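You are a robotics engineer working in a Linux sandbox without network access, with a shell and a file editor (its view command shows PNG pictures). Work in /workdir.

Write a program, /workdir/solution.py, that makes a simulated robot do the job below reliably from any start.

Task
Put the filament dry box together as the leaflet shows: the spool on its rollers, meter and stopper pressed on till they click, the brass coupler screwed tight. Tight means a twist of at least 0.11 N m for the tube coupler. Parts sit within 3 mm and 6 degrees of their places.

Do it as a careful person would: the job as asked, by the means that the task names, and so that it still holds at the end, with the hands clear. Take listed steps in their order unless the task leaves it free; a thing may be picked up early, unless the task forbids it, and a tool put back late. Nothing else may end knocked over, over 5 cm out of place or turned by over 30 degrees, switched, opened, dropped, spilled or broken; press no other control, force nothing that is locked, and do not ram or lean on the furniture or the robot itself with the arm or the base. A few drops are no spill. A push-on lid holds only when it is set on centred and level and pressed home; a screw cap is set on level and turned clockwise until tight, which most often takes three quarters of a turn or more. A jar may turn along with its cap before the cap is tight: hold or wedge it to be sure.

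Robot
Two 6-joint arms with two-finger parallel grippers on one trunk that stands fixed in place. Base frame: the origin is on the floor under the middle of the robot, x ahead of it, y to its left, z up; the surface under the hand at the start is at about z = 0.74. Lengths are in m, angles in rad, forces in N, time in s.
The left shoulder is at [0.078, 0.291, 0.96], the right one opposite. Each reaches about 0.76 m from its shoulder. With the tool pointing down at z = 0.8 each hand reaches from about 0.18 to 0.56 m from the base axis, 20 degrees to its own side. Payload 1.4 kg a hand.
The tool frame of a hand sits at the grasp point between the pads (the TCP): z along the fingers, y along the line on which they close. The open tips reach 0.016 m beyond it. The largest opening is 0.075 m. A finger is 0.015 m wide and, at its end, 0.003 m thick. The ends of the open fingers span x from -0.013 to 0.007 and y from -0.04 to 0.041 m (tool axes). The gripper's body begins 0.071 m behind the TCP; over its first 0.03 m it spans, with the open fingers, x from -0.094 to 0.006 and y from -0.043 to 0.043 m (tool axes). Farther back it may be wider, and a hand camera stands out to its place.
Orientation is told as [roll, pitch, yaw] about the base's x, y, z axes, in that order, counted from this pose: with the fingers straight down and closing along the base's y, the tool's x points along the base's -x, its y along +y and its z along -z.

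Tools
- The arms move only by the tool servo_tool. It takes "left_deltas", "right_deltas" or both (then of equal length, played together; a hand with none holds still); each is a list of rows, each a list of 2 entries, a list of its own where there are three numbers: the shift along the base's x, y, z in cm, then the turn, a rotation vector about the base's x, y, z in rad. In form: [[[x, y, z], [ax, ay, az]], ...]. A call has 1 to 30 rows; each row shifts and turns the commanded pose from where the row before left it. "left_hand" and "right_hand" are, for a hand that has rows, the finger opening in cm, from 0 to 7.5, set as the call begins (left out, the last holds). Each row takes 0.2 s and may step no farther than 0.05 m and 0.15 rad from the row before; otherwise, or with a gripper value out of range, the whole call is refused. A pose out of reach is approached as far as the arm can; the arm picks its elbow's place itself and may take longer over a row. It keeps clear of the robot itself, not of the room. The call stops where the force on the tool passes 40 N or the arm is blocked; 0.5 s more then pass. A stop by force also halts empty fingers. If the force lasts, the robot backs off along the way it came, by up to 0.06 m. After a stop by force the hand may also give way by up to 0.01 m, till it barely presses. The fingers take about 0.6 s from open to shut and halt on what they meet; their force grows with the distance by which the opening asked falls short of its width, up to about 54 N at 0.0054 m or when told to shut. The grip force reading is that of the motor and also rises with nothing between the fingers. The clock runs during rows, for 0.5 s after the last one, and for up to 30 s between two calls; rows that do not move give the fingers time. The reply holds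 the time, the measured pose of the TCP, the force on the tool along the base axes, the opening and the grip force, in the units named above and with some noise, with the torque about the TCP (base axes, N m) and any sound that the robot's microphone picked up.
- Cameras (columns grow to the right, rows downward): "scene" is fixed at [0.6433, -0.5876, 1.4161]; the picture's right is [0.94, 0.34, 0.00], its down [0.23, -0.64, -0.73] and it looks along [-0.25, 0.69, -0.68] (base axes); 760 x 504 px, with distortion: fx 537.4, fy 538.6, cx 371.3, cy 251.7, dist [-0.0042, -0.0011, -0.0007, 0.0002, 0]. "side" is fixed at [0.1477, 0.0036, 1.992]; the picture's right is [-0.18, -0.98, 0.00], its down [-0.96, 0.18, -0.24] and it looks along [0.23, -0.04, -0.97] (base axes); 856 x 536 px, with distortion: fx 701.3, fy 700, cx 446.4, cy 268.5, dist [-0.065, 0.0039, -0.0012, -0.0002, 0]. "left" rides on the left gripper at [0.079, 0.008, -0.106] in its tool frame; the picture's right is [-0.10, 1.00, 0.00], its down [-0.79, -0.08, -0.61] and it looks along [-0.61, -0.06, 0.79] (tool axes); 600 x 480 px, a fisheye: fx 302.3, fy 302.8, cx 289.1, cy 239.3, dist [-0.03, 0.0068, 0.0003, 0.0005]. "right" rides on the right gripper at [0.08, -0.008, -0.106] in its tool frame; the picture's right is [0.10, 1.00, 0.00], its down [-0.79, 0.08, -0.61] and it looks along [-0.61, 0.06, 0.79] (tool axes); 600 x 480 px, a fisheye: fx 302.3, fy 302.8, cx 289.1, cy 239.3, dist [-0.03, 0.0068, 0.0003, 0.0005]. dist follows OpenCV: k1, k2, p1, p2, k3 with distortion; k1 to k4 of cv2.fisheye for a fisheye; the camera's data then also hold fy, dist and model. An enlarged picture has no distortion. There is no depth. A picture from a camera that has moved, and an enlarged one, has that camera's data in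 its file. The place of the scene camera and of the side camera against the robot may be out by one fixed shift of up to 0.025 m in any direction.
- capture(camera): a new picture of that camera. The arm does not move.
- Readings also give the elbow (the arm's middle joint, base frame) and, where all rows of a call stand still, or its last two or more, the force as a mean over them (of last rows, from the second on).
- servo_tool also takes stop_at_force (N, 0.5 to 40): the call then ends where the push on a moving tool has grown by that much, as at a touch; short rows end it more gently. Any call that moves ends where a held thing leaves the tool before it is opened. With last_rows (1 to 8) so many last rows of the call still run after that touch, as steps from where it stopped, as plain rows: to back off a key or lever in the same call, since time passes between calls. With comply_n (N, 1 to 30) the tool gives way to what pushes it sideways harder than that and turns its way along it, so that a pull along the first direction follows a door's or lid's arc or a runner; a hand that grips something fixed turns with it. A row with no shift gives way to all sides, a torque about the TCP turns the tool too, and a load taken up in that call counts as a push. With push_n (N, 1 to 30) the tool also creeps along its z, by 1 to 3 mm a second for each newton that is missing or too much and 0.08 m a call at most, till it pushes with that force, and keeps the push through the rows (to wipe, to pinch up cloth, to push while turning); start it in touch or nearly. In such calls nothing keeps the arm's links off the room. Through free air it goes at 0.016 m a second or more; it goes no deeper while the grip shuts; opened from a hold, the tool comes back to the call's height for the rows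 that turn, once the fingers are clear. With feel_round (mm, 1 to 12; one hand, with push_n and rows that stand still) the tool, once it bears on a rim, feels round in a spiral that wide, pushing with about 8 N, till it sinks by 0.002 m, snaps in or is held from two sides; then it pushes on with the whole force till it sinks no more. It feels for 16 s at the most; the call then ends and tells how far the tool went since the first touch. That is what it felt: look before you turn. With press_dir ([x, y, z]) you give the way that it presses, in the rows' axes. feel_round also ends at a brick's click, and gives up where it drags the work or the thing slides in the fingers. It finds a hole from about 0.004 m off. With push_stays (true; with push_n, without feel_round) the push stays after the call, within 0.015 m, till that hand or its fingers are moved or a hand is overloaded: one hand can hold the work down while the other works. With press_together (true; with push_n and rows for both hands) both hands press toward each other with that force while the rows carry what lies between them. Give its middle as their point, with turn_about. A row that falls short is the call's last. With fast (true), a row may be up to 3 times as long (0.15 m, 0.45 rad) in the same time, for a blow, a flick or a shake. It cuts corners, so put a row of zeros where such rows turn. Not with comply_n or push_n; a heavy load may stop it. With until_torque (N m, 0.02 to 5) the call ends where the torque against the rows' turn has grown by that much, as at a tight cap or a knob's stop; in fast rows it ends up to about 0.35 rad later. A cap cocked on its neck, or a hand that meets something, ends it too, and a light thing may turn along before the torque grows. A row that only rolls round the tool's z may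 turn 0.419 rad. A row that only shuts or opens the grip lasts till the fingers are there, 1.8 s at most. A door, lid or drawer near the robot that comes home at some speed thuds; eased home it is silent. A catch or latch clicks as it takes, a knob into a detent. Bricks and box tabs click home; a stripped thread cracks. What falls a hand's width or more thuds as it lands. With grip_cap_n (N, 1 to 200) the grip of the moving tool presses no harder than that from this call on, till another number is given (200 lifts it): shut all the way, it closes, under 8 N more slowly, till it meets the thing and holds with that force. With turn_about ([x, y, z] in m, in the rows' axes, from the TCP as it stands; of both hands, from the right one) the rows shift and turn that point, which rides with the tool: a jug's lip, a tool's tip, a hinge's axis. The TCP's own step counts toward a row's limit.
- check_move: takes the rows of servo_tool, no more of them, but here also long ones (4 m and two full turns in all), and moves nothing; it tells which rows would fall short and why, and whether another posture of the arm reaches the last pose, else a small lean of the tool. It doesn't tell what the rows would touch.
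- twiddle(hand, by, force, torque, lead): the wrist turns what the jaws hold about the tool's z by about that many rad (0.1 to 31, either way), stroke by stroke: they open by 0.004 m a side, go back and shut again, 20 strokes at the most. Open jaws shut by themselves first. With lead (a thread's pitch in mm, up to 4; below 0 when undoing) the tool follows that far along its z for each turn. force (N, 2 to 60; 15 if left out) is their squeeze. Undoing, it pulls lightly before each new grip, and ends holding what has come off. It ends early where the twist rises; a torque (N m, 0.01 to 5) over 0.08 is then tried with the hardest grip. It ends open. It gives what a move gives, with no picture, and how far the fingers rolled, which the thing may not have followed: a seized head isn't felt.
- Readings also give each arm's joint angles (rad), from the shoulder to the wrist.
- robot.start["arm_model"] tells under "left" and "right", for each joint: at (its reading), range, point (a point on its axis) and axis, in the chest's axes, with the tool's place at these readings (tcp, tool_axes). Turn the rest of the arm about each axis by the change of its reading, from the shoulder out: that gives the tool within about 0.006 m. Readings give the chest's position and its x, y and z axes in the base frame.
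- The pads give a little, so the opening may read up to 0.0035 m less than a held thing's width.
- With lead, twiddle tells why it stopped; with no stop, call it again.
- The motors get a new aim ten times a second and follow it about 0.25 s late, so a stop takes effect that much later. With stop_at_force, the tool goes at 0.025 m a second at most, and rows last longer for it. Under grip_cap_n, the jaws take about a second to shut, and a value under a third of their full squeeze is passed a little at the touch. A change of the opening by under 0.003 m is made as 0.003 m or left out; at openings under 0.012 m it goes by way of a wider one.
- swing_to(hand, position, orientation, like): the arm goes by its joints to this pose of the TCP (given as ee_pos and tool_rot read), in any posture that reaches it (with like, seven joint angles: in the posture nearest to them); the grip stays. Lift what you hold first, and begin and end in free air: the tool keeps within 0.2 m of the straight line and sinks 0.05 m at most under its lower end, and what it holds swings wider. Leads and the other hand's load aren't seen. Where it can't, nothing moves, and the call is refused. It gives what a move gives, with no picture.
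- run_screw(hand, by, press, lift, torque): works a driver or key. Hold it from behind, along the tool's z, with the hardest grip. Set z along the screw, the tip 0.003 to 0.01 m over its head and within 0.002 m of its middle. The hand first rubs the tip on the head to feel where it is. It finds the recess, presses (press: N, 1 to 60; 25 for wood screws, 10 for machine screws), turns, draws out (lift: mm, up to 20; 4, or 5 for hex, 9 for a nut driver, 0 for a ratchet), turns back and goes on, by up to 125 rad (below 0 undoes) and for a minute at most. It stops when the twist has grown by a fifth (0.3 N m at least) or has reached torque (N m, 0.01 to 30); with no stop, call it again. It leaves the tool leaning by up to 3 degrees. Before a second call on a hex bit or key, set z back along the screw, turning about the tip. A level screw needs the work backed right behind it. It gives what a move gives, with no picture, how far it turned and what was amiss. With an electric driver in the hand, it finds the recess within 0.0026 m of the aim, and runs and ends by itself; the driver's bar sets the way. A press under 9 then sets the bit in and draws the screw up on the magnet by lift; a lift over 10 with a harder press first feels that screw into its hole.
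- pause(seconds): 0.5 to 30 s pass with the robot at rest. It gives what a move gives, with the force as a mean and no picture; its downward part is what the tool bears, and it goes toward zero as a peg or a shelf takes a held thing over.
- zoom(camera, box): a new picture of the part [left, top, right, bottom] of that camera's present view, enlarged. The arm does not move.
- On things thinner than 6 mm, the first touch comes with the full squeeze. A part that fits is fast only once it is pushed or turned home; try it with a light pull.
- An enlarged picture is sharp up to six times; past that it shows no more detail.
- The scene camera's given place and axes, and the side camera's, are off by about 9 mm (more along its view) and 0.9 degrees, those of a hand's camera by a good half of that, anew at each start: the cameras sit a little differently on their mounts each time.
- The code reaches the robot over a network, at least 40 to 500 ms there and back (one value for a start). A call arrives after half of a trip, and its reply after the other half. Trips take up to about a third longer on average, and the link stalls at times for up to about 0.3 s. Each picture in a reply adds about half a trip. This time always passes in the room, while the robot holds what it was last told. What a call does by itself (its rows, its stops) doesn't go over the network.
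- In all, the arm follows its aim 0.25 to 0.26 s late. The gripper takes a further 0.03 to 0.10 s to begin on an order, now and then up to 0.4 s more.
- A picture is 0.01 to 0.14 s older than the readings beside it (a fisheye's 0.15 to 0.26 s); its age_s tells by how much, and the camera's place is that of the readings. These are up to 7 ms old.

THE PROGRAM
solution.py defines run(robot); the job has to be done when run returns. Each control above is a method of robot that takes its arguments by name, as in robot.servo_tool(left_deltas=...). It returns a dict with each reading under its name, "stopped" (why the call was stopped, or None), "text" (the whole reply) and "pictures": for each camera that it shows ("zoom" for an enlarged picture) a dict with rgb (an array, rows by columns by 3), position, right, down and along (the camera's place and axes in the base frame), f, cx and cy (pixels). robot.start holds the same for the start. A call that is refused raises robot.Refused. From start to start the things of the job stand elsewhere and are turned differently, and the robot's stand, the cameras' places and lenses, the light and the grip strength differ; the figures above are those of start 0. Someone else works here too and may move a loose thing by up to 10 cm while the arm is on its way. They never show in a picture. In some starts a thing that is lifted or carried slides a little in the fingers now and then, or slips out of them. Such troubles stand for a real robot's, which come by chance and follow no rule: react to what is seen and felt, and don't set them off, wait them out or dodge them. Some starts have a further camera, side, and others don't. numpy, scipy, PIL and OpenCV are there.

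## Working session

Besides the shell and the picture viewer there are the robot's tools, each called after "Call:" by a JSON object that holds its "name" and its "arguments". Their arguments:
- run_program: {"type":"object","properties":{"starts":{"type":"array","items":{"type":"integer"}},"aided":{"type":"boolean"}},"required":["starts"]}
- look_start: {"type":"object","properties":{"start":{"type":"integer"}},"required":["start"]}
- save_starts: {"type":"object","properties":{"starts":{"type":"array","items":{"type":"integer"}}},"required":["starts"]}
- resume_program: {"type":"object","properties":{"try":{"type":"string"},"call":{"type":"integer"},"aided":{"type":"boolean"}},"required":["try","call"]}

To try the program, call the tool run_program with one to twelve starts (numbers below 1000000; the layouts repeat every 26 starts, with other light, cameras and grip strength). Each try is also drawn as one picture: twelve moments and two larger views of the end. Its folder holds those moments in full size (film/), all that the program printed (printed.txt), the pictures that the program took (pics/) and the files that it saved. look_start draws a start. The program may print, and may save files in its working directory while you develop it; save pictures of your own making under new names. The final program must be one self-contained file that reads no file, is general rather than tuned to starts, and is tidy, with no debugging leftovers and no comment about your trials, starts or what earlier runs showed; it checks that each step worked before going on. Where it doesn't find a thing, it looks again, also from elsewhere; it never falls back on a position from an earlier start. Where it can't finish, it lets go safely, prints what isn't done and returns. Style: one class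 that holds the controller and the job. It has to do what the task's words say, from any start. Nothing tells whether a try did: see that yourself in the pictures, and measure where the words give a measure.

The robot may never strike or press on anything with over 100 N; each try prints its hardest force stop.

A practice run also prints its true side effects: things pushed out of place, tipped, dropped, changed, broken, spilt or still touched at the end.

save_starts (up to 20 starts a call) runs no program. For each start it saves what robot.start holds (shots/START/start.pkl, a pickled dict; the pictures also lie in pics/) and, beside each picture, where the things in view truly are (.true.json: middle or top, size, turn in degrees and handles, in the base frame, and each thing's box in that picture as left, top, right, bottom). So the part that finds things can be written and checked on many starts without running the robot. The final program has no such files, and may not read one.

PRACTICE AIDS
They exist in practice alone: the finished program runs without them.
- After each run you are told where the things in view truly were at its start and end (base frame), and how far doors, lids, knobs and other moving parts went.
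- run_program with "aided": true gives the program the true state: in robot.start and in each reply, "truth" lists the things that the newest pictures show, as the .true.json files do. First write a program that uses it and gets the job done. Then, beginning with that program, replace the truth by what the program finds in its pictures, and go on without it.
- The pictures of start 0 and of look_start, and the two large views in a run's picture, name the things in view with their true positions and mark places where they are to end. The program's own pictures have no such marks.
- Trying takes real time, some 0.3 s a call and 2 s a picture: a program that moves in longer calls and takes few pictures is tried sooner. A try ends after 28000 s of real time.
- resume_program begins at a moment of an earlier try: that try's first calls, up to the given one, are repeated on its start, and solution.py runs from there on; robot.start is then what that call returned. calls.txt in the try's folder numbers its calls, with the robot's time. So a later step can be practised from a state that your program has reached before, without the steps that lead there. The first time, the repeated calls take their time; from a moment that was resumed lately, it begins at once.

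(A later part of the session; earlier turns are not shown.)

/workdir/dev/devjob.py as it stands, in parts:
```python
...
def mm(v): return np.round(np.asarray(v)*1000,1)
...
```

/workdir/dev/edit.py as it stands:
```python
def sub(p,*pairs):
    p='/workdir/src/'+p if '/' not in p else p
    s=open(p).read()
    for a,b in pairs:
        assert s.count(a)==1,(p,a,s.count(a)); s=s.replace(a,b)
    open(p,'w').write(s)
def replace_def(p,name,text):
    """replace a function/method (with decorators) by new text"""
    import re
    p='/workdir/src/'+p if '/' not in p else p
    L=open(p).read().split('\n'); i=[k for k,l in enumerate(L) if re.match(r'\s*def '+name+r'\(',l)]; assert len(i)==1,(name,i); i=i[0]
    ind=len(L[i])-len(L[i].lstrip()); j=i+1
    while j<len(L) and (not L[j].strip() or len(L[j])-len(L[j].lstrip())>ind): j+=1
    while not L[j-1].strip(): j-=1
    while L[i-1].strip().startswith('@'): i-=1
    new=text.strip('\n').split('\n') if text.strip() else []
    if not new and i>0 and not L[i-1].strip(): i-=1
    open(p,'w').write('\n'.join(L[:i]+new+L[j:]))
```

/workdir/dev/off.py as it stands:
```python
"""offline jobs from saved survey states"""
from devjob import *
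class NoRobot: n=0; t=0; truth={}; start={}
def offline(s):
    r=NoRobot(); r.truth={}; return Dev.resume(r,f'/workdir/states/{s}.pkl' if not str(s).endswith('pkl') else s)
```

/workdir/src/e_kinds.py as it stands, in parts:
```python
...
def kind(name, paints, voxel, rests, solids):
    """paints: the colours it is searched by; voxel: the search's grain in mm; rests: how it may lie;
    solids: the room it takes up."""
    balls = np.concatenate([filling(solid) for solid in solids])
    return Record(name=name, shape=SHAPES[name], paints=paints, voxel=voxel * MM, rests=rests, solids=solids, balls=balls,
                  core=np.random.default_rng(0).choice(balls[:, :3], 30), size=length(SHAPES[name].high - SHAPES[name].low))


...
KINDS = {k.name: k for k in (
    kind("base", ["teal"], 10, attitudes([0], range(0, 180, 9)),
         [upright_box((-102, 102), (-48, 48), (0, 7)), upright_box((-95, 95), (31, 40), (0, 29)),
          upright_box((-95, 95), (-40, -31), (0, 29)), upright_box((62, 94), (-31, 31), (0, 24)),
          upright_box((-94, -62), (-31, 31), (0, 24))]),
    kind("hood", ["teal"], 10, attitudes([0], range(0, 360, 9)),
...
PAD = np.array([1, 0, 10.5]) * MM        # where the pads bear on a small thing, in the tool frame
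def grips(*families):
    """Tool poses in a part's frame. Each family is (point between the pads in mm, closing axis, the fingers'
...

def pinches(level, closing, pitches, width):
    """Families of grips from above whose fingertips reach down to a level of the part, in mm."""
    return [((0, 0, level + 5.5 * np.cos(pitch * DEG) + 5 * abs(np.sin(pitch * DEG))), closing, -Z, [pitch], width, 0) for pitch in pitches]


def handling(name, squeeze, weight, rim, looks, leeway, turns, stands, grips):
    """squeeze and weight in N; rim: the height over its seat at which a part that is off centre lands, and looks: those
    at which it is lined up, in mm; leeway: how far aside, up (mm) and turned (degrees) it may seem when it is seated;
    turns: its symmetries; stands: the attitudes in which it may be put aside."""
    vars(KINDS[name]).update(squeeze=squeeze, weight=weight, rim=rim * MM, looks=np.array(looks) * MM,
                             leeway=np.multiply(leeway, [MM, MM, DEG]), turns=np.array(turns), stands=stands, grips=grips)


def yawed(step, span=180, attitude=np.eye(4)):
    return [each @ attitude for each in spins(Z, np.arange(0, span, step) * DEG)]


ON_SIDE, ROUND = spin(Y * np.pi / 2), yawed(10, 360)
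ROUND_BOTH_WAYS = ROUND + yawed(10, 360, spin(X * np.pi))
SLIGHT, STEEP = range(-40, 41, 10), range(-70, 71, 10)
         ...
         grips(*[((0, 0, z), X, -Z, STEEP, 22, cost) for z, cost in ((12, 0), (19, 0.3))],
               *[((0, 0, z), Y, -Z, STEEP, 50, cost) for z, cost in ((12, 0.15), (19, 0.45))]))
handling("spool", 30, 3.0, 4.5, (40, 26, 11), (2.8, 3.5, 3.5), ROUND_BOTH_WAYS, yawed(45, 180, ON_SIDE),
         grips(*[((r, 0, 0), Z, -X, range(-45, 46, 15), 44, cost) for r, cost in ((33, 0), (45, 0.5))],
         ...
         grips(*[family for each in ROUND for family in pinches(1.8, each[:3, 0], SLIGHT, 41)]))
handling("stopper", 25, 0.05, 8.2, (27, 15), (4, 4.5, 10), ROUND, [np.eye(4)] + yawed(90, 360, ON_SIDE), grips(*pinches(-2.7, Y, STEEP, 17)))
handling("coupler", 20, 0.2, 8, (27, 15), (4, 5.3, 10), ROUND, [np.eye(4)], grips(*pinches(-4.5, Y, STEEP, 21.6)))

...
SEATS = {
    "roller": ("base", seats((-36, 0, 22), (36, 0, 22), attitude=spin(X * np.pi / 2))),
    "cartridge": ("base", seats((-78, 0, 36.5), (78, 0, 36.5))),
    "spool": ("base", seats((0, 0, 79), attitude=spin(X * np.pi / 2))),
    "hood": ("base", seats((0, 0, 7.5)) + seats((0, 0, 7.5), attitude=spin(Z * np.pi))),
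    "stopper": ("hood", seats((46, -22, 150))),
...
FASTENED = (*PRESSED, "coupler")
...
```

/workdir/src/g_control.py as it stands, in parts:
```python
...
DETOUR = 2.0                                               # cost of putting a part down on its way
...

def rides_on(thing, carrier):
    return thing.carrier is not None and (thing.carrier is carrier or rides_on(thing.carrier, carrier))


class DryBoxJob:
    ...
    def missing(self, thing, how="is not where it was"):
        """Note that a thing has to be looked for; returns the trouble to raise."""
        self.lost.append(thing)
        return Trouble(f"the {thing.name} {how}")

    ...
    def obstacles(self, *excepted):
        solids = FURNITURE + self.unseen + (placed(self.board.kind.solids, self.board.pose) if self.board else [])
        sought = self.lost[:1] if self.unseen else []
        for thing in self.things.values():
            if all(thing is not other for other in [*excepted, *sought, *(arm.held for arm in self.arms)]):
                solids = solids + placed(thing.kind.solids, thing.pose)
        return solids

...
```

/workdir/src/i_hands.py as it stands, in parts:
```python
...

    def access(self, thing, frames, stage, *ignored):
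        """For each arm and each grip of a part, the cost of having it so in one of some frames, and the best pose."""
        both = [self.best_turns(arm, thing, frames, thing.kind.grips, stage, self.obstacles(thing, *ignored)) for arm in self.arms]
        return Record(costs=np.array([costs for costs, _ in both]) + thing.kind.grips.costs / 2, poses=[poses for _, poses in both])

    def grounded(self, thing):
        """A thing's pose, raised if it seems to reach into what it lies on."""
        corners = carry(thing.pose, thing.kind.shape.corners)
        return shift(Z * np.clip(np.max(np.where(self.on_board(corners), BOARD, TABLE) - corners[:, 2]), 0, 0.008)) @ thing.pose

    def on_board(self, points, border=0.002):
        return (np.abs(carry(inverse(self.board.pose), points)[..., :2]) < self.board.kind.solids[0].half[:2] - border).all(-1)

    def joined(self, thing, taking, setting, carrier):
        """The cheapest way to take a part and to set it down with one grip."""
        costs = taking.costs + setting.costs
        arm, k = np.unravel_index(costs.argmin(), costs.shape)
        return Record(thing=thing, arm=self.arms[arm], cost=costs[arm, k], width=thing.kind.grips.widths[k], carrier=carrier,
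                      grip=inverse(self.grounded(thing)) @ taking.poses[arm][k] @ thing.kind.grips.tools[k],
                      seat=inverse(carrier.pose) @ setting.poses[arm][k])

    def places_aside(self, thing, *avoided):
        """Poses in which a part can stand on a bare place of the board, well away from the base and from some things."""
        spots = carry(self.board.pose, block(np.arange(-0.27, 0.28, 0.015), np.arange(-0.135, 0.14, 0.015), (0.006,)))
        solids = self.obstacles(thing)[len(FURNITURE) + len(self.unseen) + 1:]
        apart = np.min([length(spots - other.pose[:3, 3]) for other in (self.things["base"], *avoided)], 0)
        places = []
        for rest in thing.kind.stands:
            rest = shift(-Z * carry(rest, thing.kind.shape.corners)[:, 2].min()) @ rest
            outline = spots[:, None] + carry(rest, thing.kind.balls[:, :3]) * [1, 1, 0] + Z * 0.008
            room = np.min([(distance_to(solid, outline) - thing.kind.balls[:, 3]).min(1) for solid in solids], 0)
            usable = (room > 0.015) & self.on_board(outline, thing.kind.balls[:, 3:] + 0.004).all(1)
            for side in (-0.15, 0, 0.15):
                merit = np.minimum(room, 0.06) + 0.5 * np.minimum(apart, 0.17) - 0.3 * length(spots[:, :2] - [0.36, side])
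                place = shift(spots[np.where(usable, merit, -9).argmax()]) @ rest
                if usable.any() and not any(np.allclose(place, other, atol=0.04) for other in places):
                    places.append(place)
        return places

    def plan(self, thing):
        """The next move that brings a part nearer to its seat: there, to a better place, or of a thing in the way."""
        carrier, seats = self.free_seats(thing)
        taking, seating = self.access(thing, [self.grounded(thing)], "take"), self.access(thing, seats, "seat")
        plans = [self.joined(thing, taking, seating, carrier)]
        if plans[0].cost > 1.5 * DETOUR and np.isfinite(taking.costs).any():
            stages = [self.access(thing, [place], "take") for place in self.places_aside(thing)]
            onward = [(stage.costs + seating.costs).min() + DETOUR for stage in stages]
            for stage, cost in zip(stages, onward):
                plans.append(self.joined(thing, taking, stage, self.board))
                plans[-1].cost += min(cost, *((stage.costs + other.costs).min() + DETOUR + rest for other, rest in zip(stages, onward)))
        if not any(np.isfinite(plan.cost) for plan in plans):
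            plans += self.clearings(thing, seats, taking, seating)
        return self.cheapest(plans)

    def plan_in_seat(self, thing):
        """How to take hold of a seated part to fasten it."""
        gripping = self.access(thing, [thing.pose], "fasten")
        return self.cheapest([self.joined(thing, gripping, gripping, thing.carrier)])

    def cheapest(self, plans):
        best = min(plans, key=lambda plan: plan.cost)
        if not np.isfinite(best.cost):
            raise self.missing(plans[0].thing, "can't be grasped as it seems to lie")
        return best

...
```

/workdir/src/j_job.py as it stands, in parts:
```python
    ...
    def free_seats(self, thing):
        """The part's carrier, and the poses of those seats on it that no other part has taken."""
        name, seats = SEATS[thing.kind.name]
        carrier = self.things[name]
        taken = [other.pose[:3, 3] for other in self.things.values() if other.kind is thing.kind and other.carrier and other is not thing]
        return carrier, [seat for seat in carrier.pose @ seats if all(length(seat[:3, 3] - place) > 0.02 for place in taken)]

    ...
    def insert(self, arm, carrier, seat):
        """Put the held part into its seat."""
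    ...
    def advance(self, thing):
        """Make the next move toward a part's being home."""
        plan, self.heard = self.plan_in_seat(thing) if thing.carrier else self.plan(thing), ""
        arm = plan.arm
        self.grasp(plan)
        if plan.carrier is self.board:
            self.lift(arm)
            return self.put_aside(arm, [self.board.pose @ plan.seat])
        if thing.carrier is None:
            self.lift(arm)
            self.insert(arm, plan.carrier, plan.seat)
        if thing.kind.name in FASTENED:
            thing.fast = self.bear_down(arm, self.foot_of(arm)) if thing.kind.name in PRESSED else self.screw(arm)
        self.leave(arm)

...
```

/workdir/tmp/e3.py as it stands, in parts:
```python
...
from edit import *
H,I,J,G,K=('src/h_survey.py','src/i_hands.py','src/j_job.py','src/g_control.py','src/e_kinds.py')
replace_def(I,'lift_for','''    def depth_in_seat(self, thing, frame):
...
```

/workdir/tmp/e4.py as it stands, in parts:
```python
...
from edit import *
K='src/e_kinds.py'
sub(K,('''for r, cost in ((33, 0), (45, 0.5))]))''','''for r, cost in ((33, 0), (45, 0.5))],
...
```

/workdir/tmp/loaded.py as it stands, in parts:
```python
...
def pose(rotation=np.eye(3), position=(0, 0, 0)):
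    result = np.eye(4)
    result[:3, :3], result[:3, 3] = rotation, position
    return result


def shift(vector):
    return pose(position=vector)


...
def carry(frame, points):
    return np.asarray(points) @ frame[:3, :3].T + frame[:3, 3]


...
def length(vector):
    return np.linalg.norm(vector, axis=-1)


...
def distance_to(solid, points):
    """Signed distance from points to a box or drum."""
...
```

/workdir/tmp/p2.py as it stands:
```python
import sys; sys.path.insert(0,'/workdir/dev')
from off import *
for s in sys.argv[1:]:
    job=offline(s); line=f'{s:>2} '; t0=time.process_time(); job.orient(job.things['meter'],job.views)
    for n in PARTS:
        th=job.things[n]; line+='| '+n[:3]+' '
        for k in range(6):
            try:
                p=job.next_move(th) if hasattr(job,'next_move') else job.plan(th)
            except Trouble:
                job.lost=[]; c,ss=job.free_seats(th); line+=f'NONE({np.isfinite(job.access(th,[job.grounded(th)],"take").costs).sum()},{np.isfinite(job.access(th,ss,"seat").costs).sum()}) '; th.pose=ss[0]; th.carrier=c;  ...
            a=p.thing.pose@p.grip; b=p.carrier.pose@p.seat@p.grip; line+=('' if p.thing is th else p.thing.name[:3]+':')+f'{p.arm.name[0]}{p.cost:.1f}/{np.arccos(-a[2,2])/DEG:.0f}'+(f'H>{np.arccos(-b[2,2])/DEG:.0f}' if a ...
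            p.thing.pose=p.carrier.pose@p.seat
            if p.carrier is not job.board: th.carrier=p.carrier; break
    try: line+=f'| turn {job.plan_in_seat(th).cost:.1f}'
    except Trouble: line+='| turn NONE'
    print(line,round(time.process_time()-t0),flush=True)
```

```bash
cd /workdir; cat > tmp/e5.py <<'E'
import sys; sys.path.insert(0,'/workdir/dev')
from edit import *
H,I,J,G,K=('src/h_survey.py','src/i_hands.py','src/j_job.py','src/g_control.py','src/e_kinds.py')
replace_def(I,'plan','''    def own_move(self, thing):
        """The cheapest way to start a part toward its seat: straight there, or to a place where it can be grasped anew."""
        carrier, seats = self.free_seats(thing)
        taking, seating = self.access(thing, [self.grounded(thing)], "take"), self.access(thing, seats, "seat")
        plans = [self.joined(thing, taking, seating, carrier)]
        if plans[0].cost > 1.5 * DETOUR and np.isfinite(taking.costs.min() + seating.costs.min()):
            stages = [self.access(thing, [place], "take") for place in self.places_aside(thing)]
            onward = [(stage.costs + seating.costs).min() + DETOUR for stage in stages]
            for stage, cost in zip(stages, onward):
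                plans.append(self.joined(thing, taking, stage, self.board))
                plans[-1].cost += min(cost, *((stage.costs + other.costs).min() + DETOUR + rest for other, rest in zip(stages, onward)))
        return cheapest(plans)

    @contextlib.contextmanager
    def supposing(self, poses):
        """Plan as if some things had other poses, given by their names."""
        real = {name: self.things[name].pose for name in poses}
        for name in poses:
            self.things[name].pose = poses[name]
        try:
            yield
        finally:
            for name in poses:
                self.things[name].pose = real[name]

    def cost_if(self, thing, poses):
        with self.supposing(poses):
            return self.own_move(thing).cost

    def making_way(self, other, thing, poses):
        """The move of a loose part to the place where it best lets a part be fitted, with some poses supposed by then."""
        taking = self.access(other, [self.grounded(other)], "take")
        places = self.places_aside(other, thing, other) if np.isfinite(taking.costs.min()) else []
        plans = sorted((self.joined(other, taking, self.access(other, [place], "take"), self.board) for place in places),
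                       key=lambda plan: plan.cost)[:8]
        for plan in plans:
            if np.isfinite(plan.cost):
                plan.cost += self.cost_if(thing, {**poses, other.name: self.board.pose @ plan.seat})
        return cheapest(plans)

    def clearing(self, thing):
        """A move that takes one of one or two loose parts out of the way of another."""
        ends = [frame[:2, 3] for frame in (thing.pose, *self.free_seats(thing)[1])]
        near = [other for other in self.things.values() if other is not thing and other.kind.name in SEATS and other.carrier is None
                and length(ends - other.pose[:2, 3]).min() < 0.15 + other.kind.size / 2]
        for count in (1, 2):
            plans = []
            for group in itertools.combinations(near, count):
                gone = {other.name: shift(-Z) @ other.pose for other in group}
                if np.isfinite(self.cost_if(thing, gone)):
                    plans += [self.making_way(other, thing, gone) for other in group]
            if np.isfinite(cheapest(plans).cost):
                break
        return cheapest(plans)

    def fetching(self):
        """A move that takes a small part out from behind the base, if the finished box would be badly in its way."""
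        finished = {name: self.free_seats(self.things[name])[1][0] for name in ("spool", "hood")}
        for thing in (self.things[name] for name in FASTENED):
            later = min(self.cost_if(thing, {**finished, "hood": seat}) for seat in self.free_seats(self.things["hood"])[1])
            if later > DETOUR:
                plan = self.making_way(thing, thing, finished)
                if plan.cost + DETOUR / 2 < later:
                    return plan
        return cheapest([])

    def plan(self, thing):
        """The next move that brings a part nearer to being home."""
        if thing.carrier:
            gripping = self.access(thing, [thing.pose], "fasten")
            ways = [lambda: self.joined(thing, gripping, gripping, thing.carrier)]
        else:
            ways = [self.fetching] * (thing.name == "spool") + [lambda: self.own_move(thing), lambda: self.clearing(thing)]
        for way in ways:
            plan = way()
            if np.isfinite(plan.cost):
                return plan
        raise self.missing(thing, "can't be grasped as it seems to lie")
''')
replace_def(I,'plan_in_seat',''); replace_def(I,'cheapest',''); replace_def(I,'clearings','')
sub(G,('def rides_on(','''def cheapest(plans):
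    return min(plans, key=lambda plan: plan.cost, default=Record(cost=np.inf))


def rides_on('''))
sub(J,('self.plan_in_seat(thing) if thing.carrier else self.plan(thing)','self.plan(thing)'))
sub(I,('def access(self, thing, frames, stage, *ignored):','def access(self, thing, frames, stage):'),('self.obstacles(thing, *ignored)','self.obstacles(thing)'),
('''            outline = spots[:, None] + carry(rest, thing.kind.balls[:, :3]) * [1, 1, 0] + Z * 0.008
            room = np.min([(distance_to(solid, outline) - thing.kind.balls[:, 3]).min(1) for solid in solids], 0)
            usable = (room > 0.015) & self.on_board(outline, thing.kind.balls[:, 3:] + 0.004).all(1)
''','''            centres, radii = carry(rest, thing.kind.balls[:, :3]), thing.kind.balls[:, 3]
            outline, low = spots[:, None] + centres * [1, 1, 0] + Z * 0.008, centres[:, 2] - radii < 0.01
            room = np.min([(distance_to(solid, outline) - radii).min(1) for solid in solids], 0)
            usable = (room > 0.015) & self.on_board(outline[:, low], radii[low, None] + 0.004).all(1)
'''))
sub(K,('(2.8, 3.5, 3.5), ROUND_BOTH_WAYS, yawed(45, 180, ON_SIDE)','(2.8, 3.5, 3.5), ROUND_BOTH_WAYS, yawed(30, 180, ON_SIDE)'))
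sub('tmp/p2.py',('job.plan_in_seat(th)','job.plan(th)'),('np.arccos(-a[2,2])','np.arccos(min(1,-a[2,2]))'),("(f'H>{np.arccos(-b[2,2])/DEG:.0f}'","('H'"))
E
python3 tmp/e5.py; (python3 tmp/p2.py 0 1 2 3 4 5 6 7 8 > tmp/pa.txt 2>&1 & python3 tmp/p2.py 9 12 13 14 16 21 22 23 > tmp/pb.txt 2>&1; wait); cat tmp/pa.txt tmp/pb.txt
```

```text
 0 | rol r0.4/10 | rol r0.5/11 | car r1.6/52 | car r0.8/31 | spo sto:r1.7/30 r0.2/5 | hoo l1.5/51 | sto r0.9/30 | met r0.6/25 | cou l0.6/19 | turn 4.6 4
 1 | rol r0.8/29 | rol r0.6/8 | car r0.6/29 | car l7.5/22 r4.0/50 l0.0/0 | spo r0.1/1 | hoo l0.7/34 | sto l0.6/18 | met l0.8/30 | cou l0.2/0 | turn 2.6 7
 2 | rol r0.3/16 | rol r0.9/18 | car r0.3/5 | car l3.7/40 l0.2/20 | spo r0.5/5 | hoo l1.4/49 | sto l0.9/30 | met r0.6/20 | cou l0.5/20 | turn 4.3 4
 3 | rol r0.6/24 | rol spo:r4.2/7H r1.3/31 | car l0.0/1 | car l2.6/31 | spo l0.1/5 | hoo l1.0/40 | sto l0.9/29 | met r3.0/29 l0.3/10 | cou l1.5/17 | turn 6.5 11
 4 | rol r0.4/18 | rol r0.8/20 | car l0.1/9 | car l1.4/39 | spo r0.5/13 | hoo l1.0/40 | sto l0.6/19 | met l1.5/31 | cou l0.4/9 | turn 3.5 2
 5 | rol r0.4/14 | rol r0.9/15 | car r0.1/9 | car l1.5/40 | spo r0.2/3 | hoo l0.7/35 | sto l0.3/0 | met l0.7/30 | cou l0.4/3 | turn 2.9 3
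 6 | rol r0.0/2 | rol r0.7/10 | car r0.0/1 | car r0.6/21 | spo met:r0.6/19 r4.8/10H r0.0/0 | hoo r0.5/30 | sto r0.5/12 | met r0.2/0 | cou r0.3/1 | turn 3.6 8
 7 | rol r1.0/23 | rol l0.6/15 | car r0.3/19 | car l0.5/20 | spo cou:l1.1/22 r5.3/14H l0.2/0 | hoo l2.5/49 | sto r2.6/50 | met l0.8/27 | cou l0.4/10 | turn 3.6 7
 8 | rol r0.5/25 | rol r0.8/20 | car r0.3/19 | car NONE(0,38) | spo r0.0/1 | hoo l1.0/41 | sto NONE(0,23) | met l2.4/3 l0.3/10 | cou r0.8/20 | turn 2.5 5
 9 | rol r1.5/20 | rol r2.2/32 | car r0.8/30 | car hoo:l5.0/25 r3.6/60 | spo r6.1/9H r1.2/5 | hoo l4.9/25 l1.5/50 | sto l1.1/39 | met r1.4/41 | cou l0.7/27 | turn 5.3 21
12 | rol r0.3/7 | rol r0.0/1 | car r0.0/1 | car r0.5/19 | spo r0.0/1 | hoo r0.7/30 | sto r0.3/1 | met r0.7/19 | cou r0.3/9 | turn 2.4 3
13 | rol l0.3/10 | rol r0.2/15 | car l2.4/10 l0.1/10 | car l2.7/20 l0.2/10 | spo r0.3/5 | hoo l0.4/24 | sto l0.2/3 | met l0.7/19 | cou l0.5/12 | turn 4.4 7
14 | rol r0.2/10 | rol r0.3/17 | car l0.0/1 | car r0.7/31 | spo r0.1/1 | hoo l0.7/33 | sto l1.0/23 | met l2.4/8 l0.2/0 | cou l0.9/22 | turn 5.0 5
16 | rol r0.1/1 | rol r0.1/15 | car r0.0/2 | car r0.6/30 | spo met:r0.5/19 r4.8/1H r0.0/5 | hoo r1.3/40 | sto NONE(0,16) | met r0.5/20 | cou r0.2/1 | turn 3.5 8
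21 | rol r0.2/14 | rol r0.2/6 | car r0.2/19 | car r1.9/20 | spo r0.0/1 | hoo r1.1/35 | sto r0.3/2 | met r0.5/8 | cou r1.1/29 | turn 2.5 2
22 | rol r0.2/4 | rol r0.9/31 | car r0.2/1 | car r0.3/20 | spo r0.0/3 | hoo r1.5/30 | sto r0.3/11 | met r0.2/2 | cou r0.7/18 | turn 4.8 2
23 | rol r0.0/2 | rol r4.1/38 r0.1/0 | car l0.5/12 | car r0.1/9 | spo r0.0/0 | hoo l1.0/40 | sto NONE(0,23) | met r0.3/2 | cou r0.7/14 | turn 2.4 6
```

```bash
cd /workdir; python3 tmp/d1.py 8:cartridge_2 8:stopper 16:stopper 23:stopper
```

```text
8:cartridge_2 [ 542. -182.  762.] z [0.85, -0.1, 0.51] near: leaflet -2; board 39; | reach [8, 8] floor [0, 3] all [0, 0]
8:stopper [186.  32. 750.] z [0.96, 0.27, -0.08] near: | reach [33, 14] floor [0, 0] all [0, 0]
16:stopper [592. -46. 749.] z [-1.0, 0.02, 0.02] near: leaflet 26; | reach [105, 93] floor [0, 2] all [0, 1]
23:stopper [ 185. -206.  748.] z [0.99, 0.01, -0.11] near: board 45; | reach [8, 32] floor [0, 0] all [0, 0]
```

View /workdir/tmp/m.png

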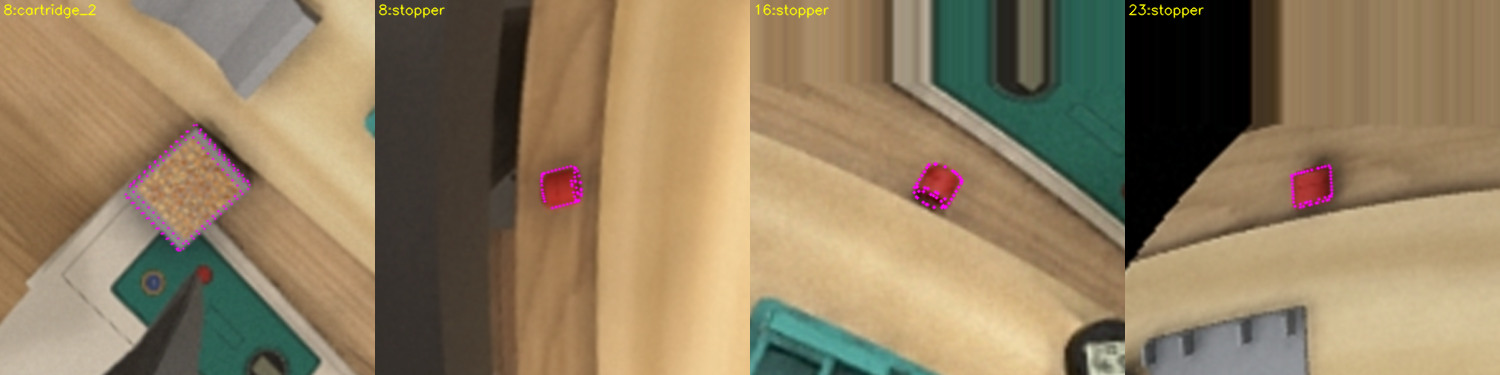

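```bash
cd /workdir; cat > tmp/e6.py <<'E'
import sys; sys.path.insert(0,'/workdir/dev')
from edit import *
K='src/e_kinds.py'
replace_def(K,'pinches','''def pinches(level, closing, pitches, width):
    """Families of grips on a round part from above. The fingertips reach down to a level of the part, in mm,
    and stay clear of the table if it lies on its side."""
    families = []
    for pitch in pitches:
        cos, sin = np.cos(pitch * DEG), np.sin(pitch * DEG)
        back = np.sign(sin) * max(0, 5.5 * abs(sin) + 6 * abs(cos) + 2.7 - width / 2)
        families.append((np.cross(Z, closing) * back + Z * (level + 5.5 * cos + 5 * abs(sin)), closing, -Z, [pitch], width, 0))
    return families


def pick_ups(width, height):
    """Families of further grips that only serve to take a small drum that lies on its side."""
    return ([((1.5, 0, 0), side * Y, -X, range(-50, 51, 10), width, 0.3) for side in (-1, 1)]
            + [((1.5, 0, 0), side * Z, -X, [0], height, 0.3) for side in (-1, 1)])
''')
sub(K,('grips(*pinches(-2.7, Y, STEEP, 17)))','\n         grips(*pinches(-2.7, Y, STEEP, 17), *pick_ups(17, 15.4)))'.replace('\n','\n',1)),
 ('yawed(90, 360, ON_SIDE), \n','yawed(90, 360, ON_SIDE),\n'),
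 ('ROUND, [np.eye(4)], grips(*pinches(-4.5, Y, STEEP, 21.6)))','ROUND, [np.eye(4)] + yawed(90, 360, ON_SIDE),\n         grips(*pinches(-4.5, Y, STEEP, 21.6), *pick_ups(21.6, 18)))'),
 ('''for z, cost in ((12, 0.15), (19, 0.45))]))''','''for z, cost in ((12, 0.15), (19, 0.45))],
               ((0, 0, 0), Y, -X, SLIGHT, 50, 0.3)))'''))
E
python3 tmp/e6.py; python3 - <<'E'
import sys; sys.path.insert(0,'/workdir/dev')
from off import *
g=KINDS['stopper'].grips
for T in g.tools[:15]: print(mm(carry(T,PAD)),T[:3,2].round(2).tolist(),mm(carry(T,np.array([[-.0055,0,.016],[.0065,0,.016]]))).tolist())
E
python3 tmp/d1.py 8:cartridge_2 8:stopper 16:stopper 23:stopper; python3 tmp/p2.py 1 8 16 23
```

```text
[1.4 0.  3.9] [0.94, 0.0, -0.34] [[8.8, 0.0, 8.1], [4.7, 0.0, -3.2]]
[2.  0.  4.4] [0.87, 0.0, -0.5] [[10.0, 0.0, 7.3], [4.0, 0.0, -3.1]]
[2.3 0.  4.7] [0.77, 0.0, -0.64] [[10.7, 0.0, 6.1], [2.9, 0.0, -3.1]]
[2.3 0.  4.7] [0.64, 0.0, -0.77] [[10.8, 0.0, 4.7], [1.7, 0.0, -3.0]]
[2.1 0.  4.6] [0.5, 0.0, -0.87] [[10.5, 0.0, 3.0], [0.1, 0.0, -2.9]]
[1.7 0.  4.2] [0.34, 0.0, -0.94] [[9.7, 0.0, 1.2], [-1.6, 0.0, -2.9]]
[1.1 0.  3.6] [0.17, 0.0, -0.98] [[8.4, 0.0, -0.7], [-3.4, 0.0, -2.8]]
[0.  0.  2.8] [0.0, 0.0, -1.0] [[6.5, 0.0, -2.7], [-5.5, 0.0, -2.7]]
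[-1.1  0.   3.6] [-0.17, 0.0, -0.98] [[4.4, 0.0, -3.0], [-7.4, 0.0, -0.9]]
[-1.7  0.   4.2] [-0.34, 0.0, -0.94] [[2.5, 0.0, -3.2], [-8.8, 0.0, 0.9]]
[-2.1  0.   4.6] [-0.5, 0.0, -0.87] [[0.7, 0.0, -3.4], [-9.7, 0.0, 2.6]]
[-2.3  0.   4.7] [-0.64, 0.0, -0.77] [[-0.9, 0.0, -3.7], [-10.1, 0.0, 4.0]]
[-2.3  0.   4.7] [-0.77, 0.0, -0.64] [[-2.3, 0.0, -3.8], [-10.0, 0.0, 5.3]]
[-2.   0.   4.4] [-0.87, 0.0, -0.5] [[-3.5, 0.0, -4.0], [-9.5, 0.0, 6.4]]
[-1.4  0.   3.9] [-0.94, 0.0, -0.34] [[-4.4, 0.0, -4.1], [-8.5, 0.0, 7.2]]
8:cartridge_2 [ 542. -182.  762.] z [0.85, -0.1, 0.51] near: leaflet -2; board 39; | reach [10, 15] floor [0, 8] all [0, 4]
8:stopper [186.  32. 750.] z [0.96, 0.27, -0.08] near: | reach [57, 34] floor [3, 7] all [3, 4]
16:stopper [592. -46. 749.] z [-1.0, 0.02, 0.02] near: leaflet 26; | reach [151, 148] floor [0, 2] all [0, 1]
23:stopper [ 185. -206.  748.] z [0.99, 0.01, -0.11] near: board 45; | reach [17, 68] floor [1, 2] all [1, 2]
 1 | rol r0.8/29 | rol r0.6/8 | car r0.6/29 | car r6.4/2 r4.0/50 l0.0/0 | spo r0.1/1 | hoo l0.7/34 | sto l0.6/18 | met l0.8/30 | cou l0.2/0 | turn 2.6 8
 8 | rol r0.5/25 | rol r0.8/20 | car r0.3/19 | car r8.4/51 r4.7/50 l0.2/0 | spo r0.0/1 | hoo l1.0/41 | sto r3.1/15 | met l2.4/3 l0.3/10 | cou r0.8/20 | turn 2.5 20
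16 | rol r0.1/1 | rol r0.1/15 | car r0.0/2 | car r0.6/30 | spo met:r0.5/19 r4.8/1H r0.0/5 | hoo r1.3/40 | sto NONE(0,24) | met r0.5/20 | cou r0.2/1 | turn 3.5 9
23 | rol r0.0/2 | rol r4.1/38 r0.1/0 | car l0.5/12 | car r0.1/9 | spo sto:r4.0/16 r0.0/0 | hoo l1.0/40 | sto r2.5/20 | met r0.3/2 | cou r0.7/14 | turn 2.4 23
```

```bash
cd /workdir && ls && wc -l src/*.py
```

```text
bak
dev
pics
runs
shots
solution.py
src
start0
states
tmp
   139 src/a_geometry.py
   239 src/b_fit.py
    82 src/c_models.py
   207 src/d_arms.py
   157 src/e_kinds.py
   154 src/f_search.py
   324 src/g_control.py
   178 src/h_survey.py
   305 src/i_hands.py
   200 src/j_job.py
  1985 total
```

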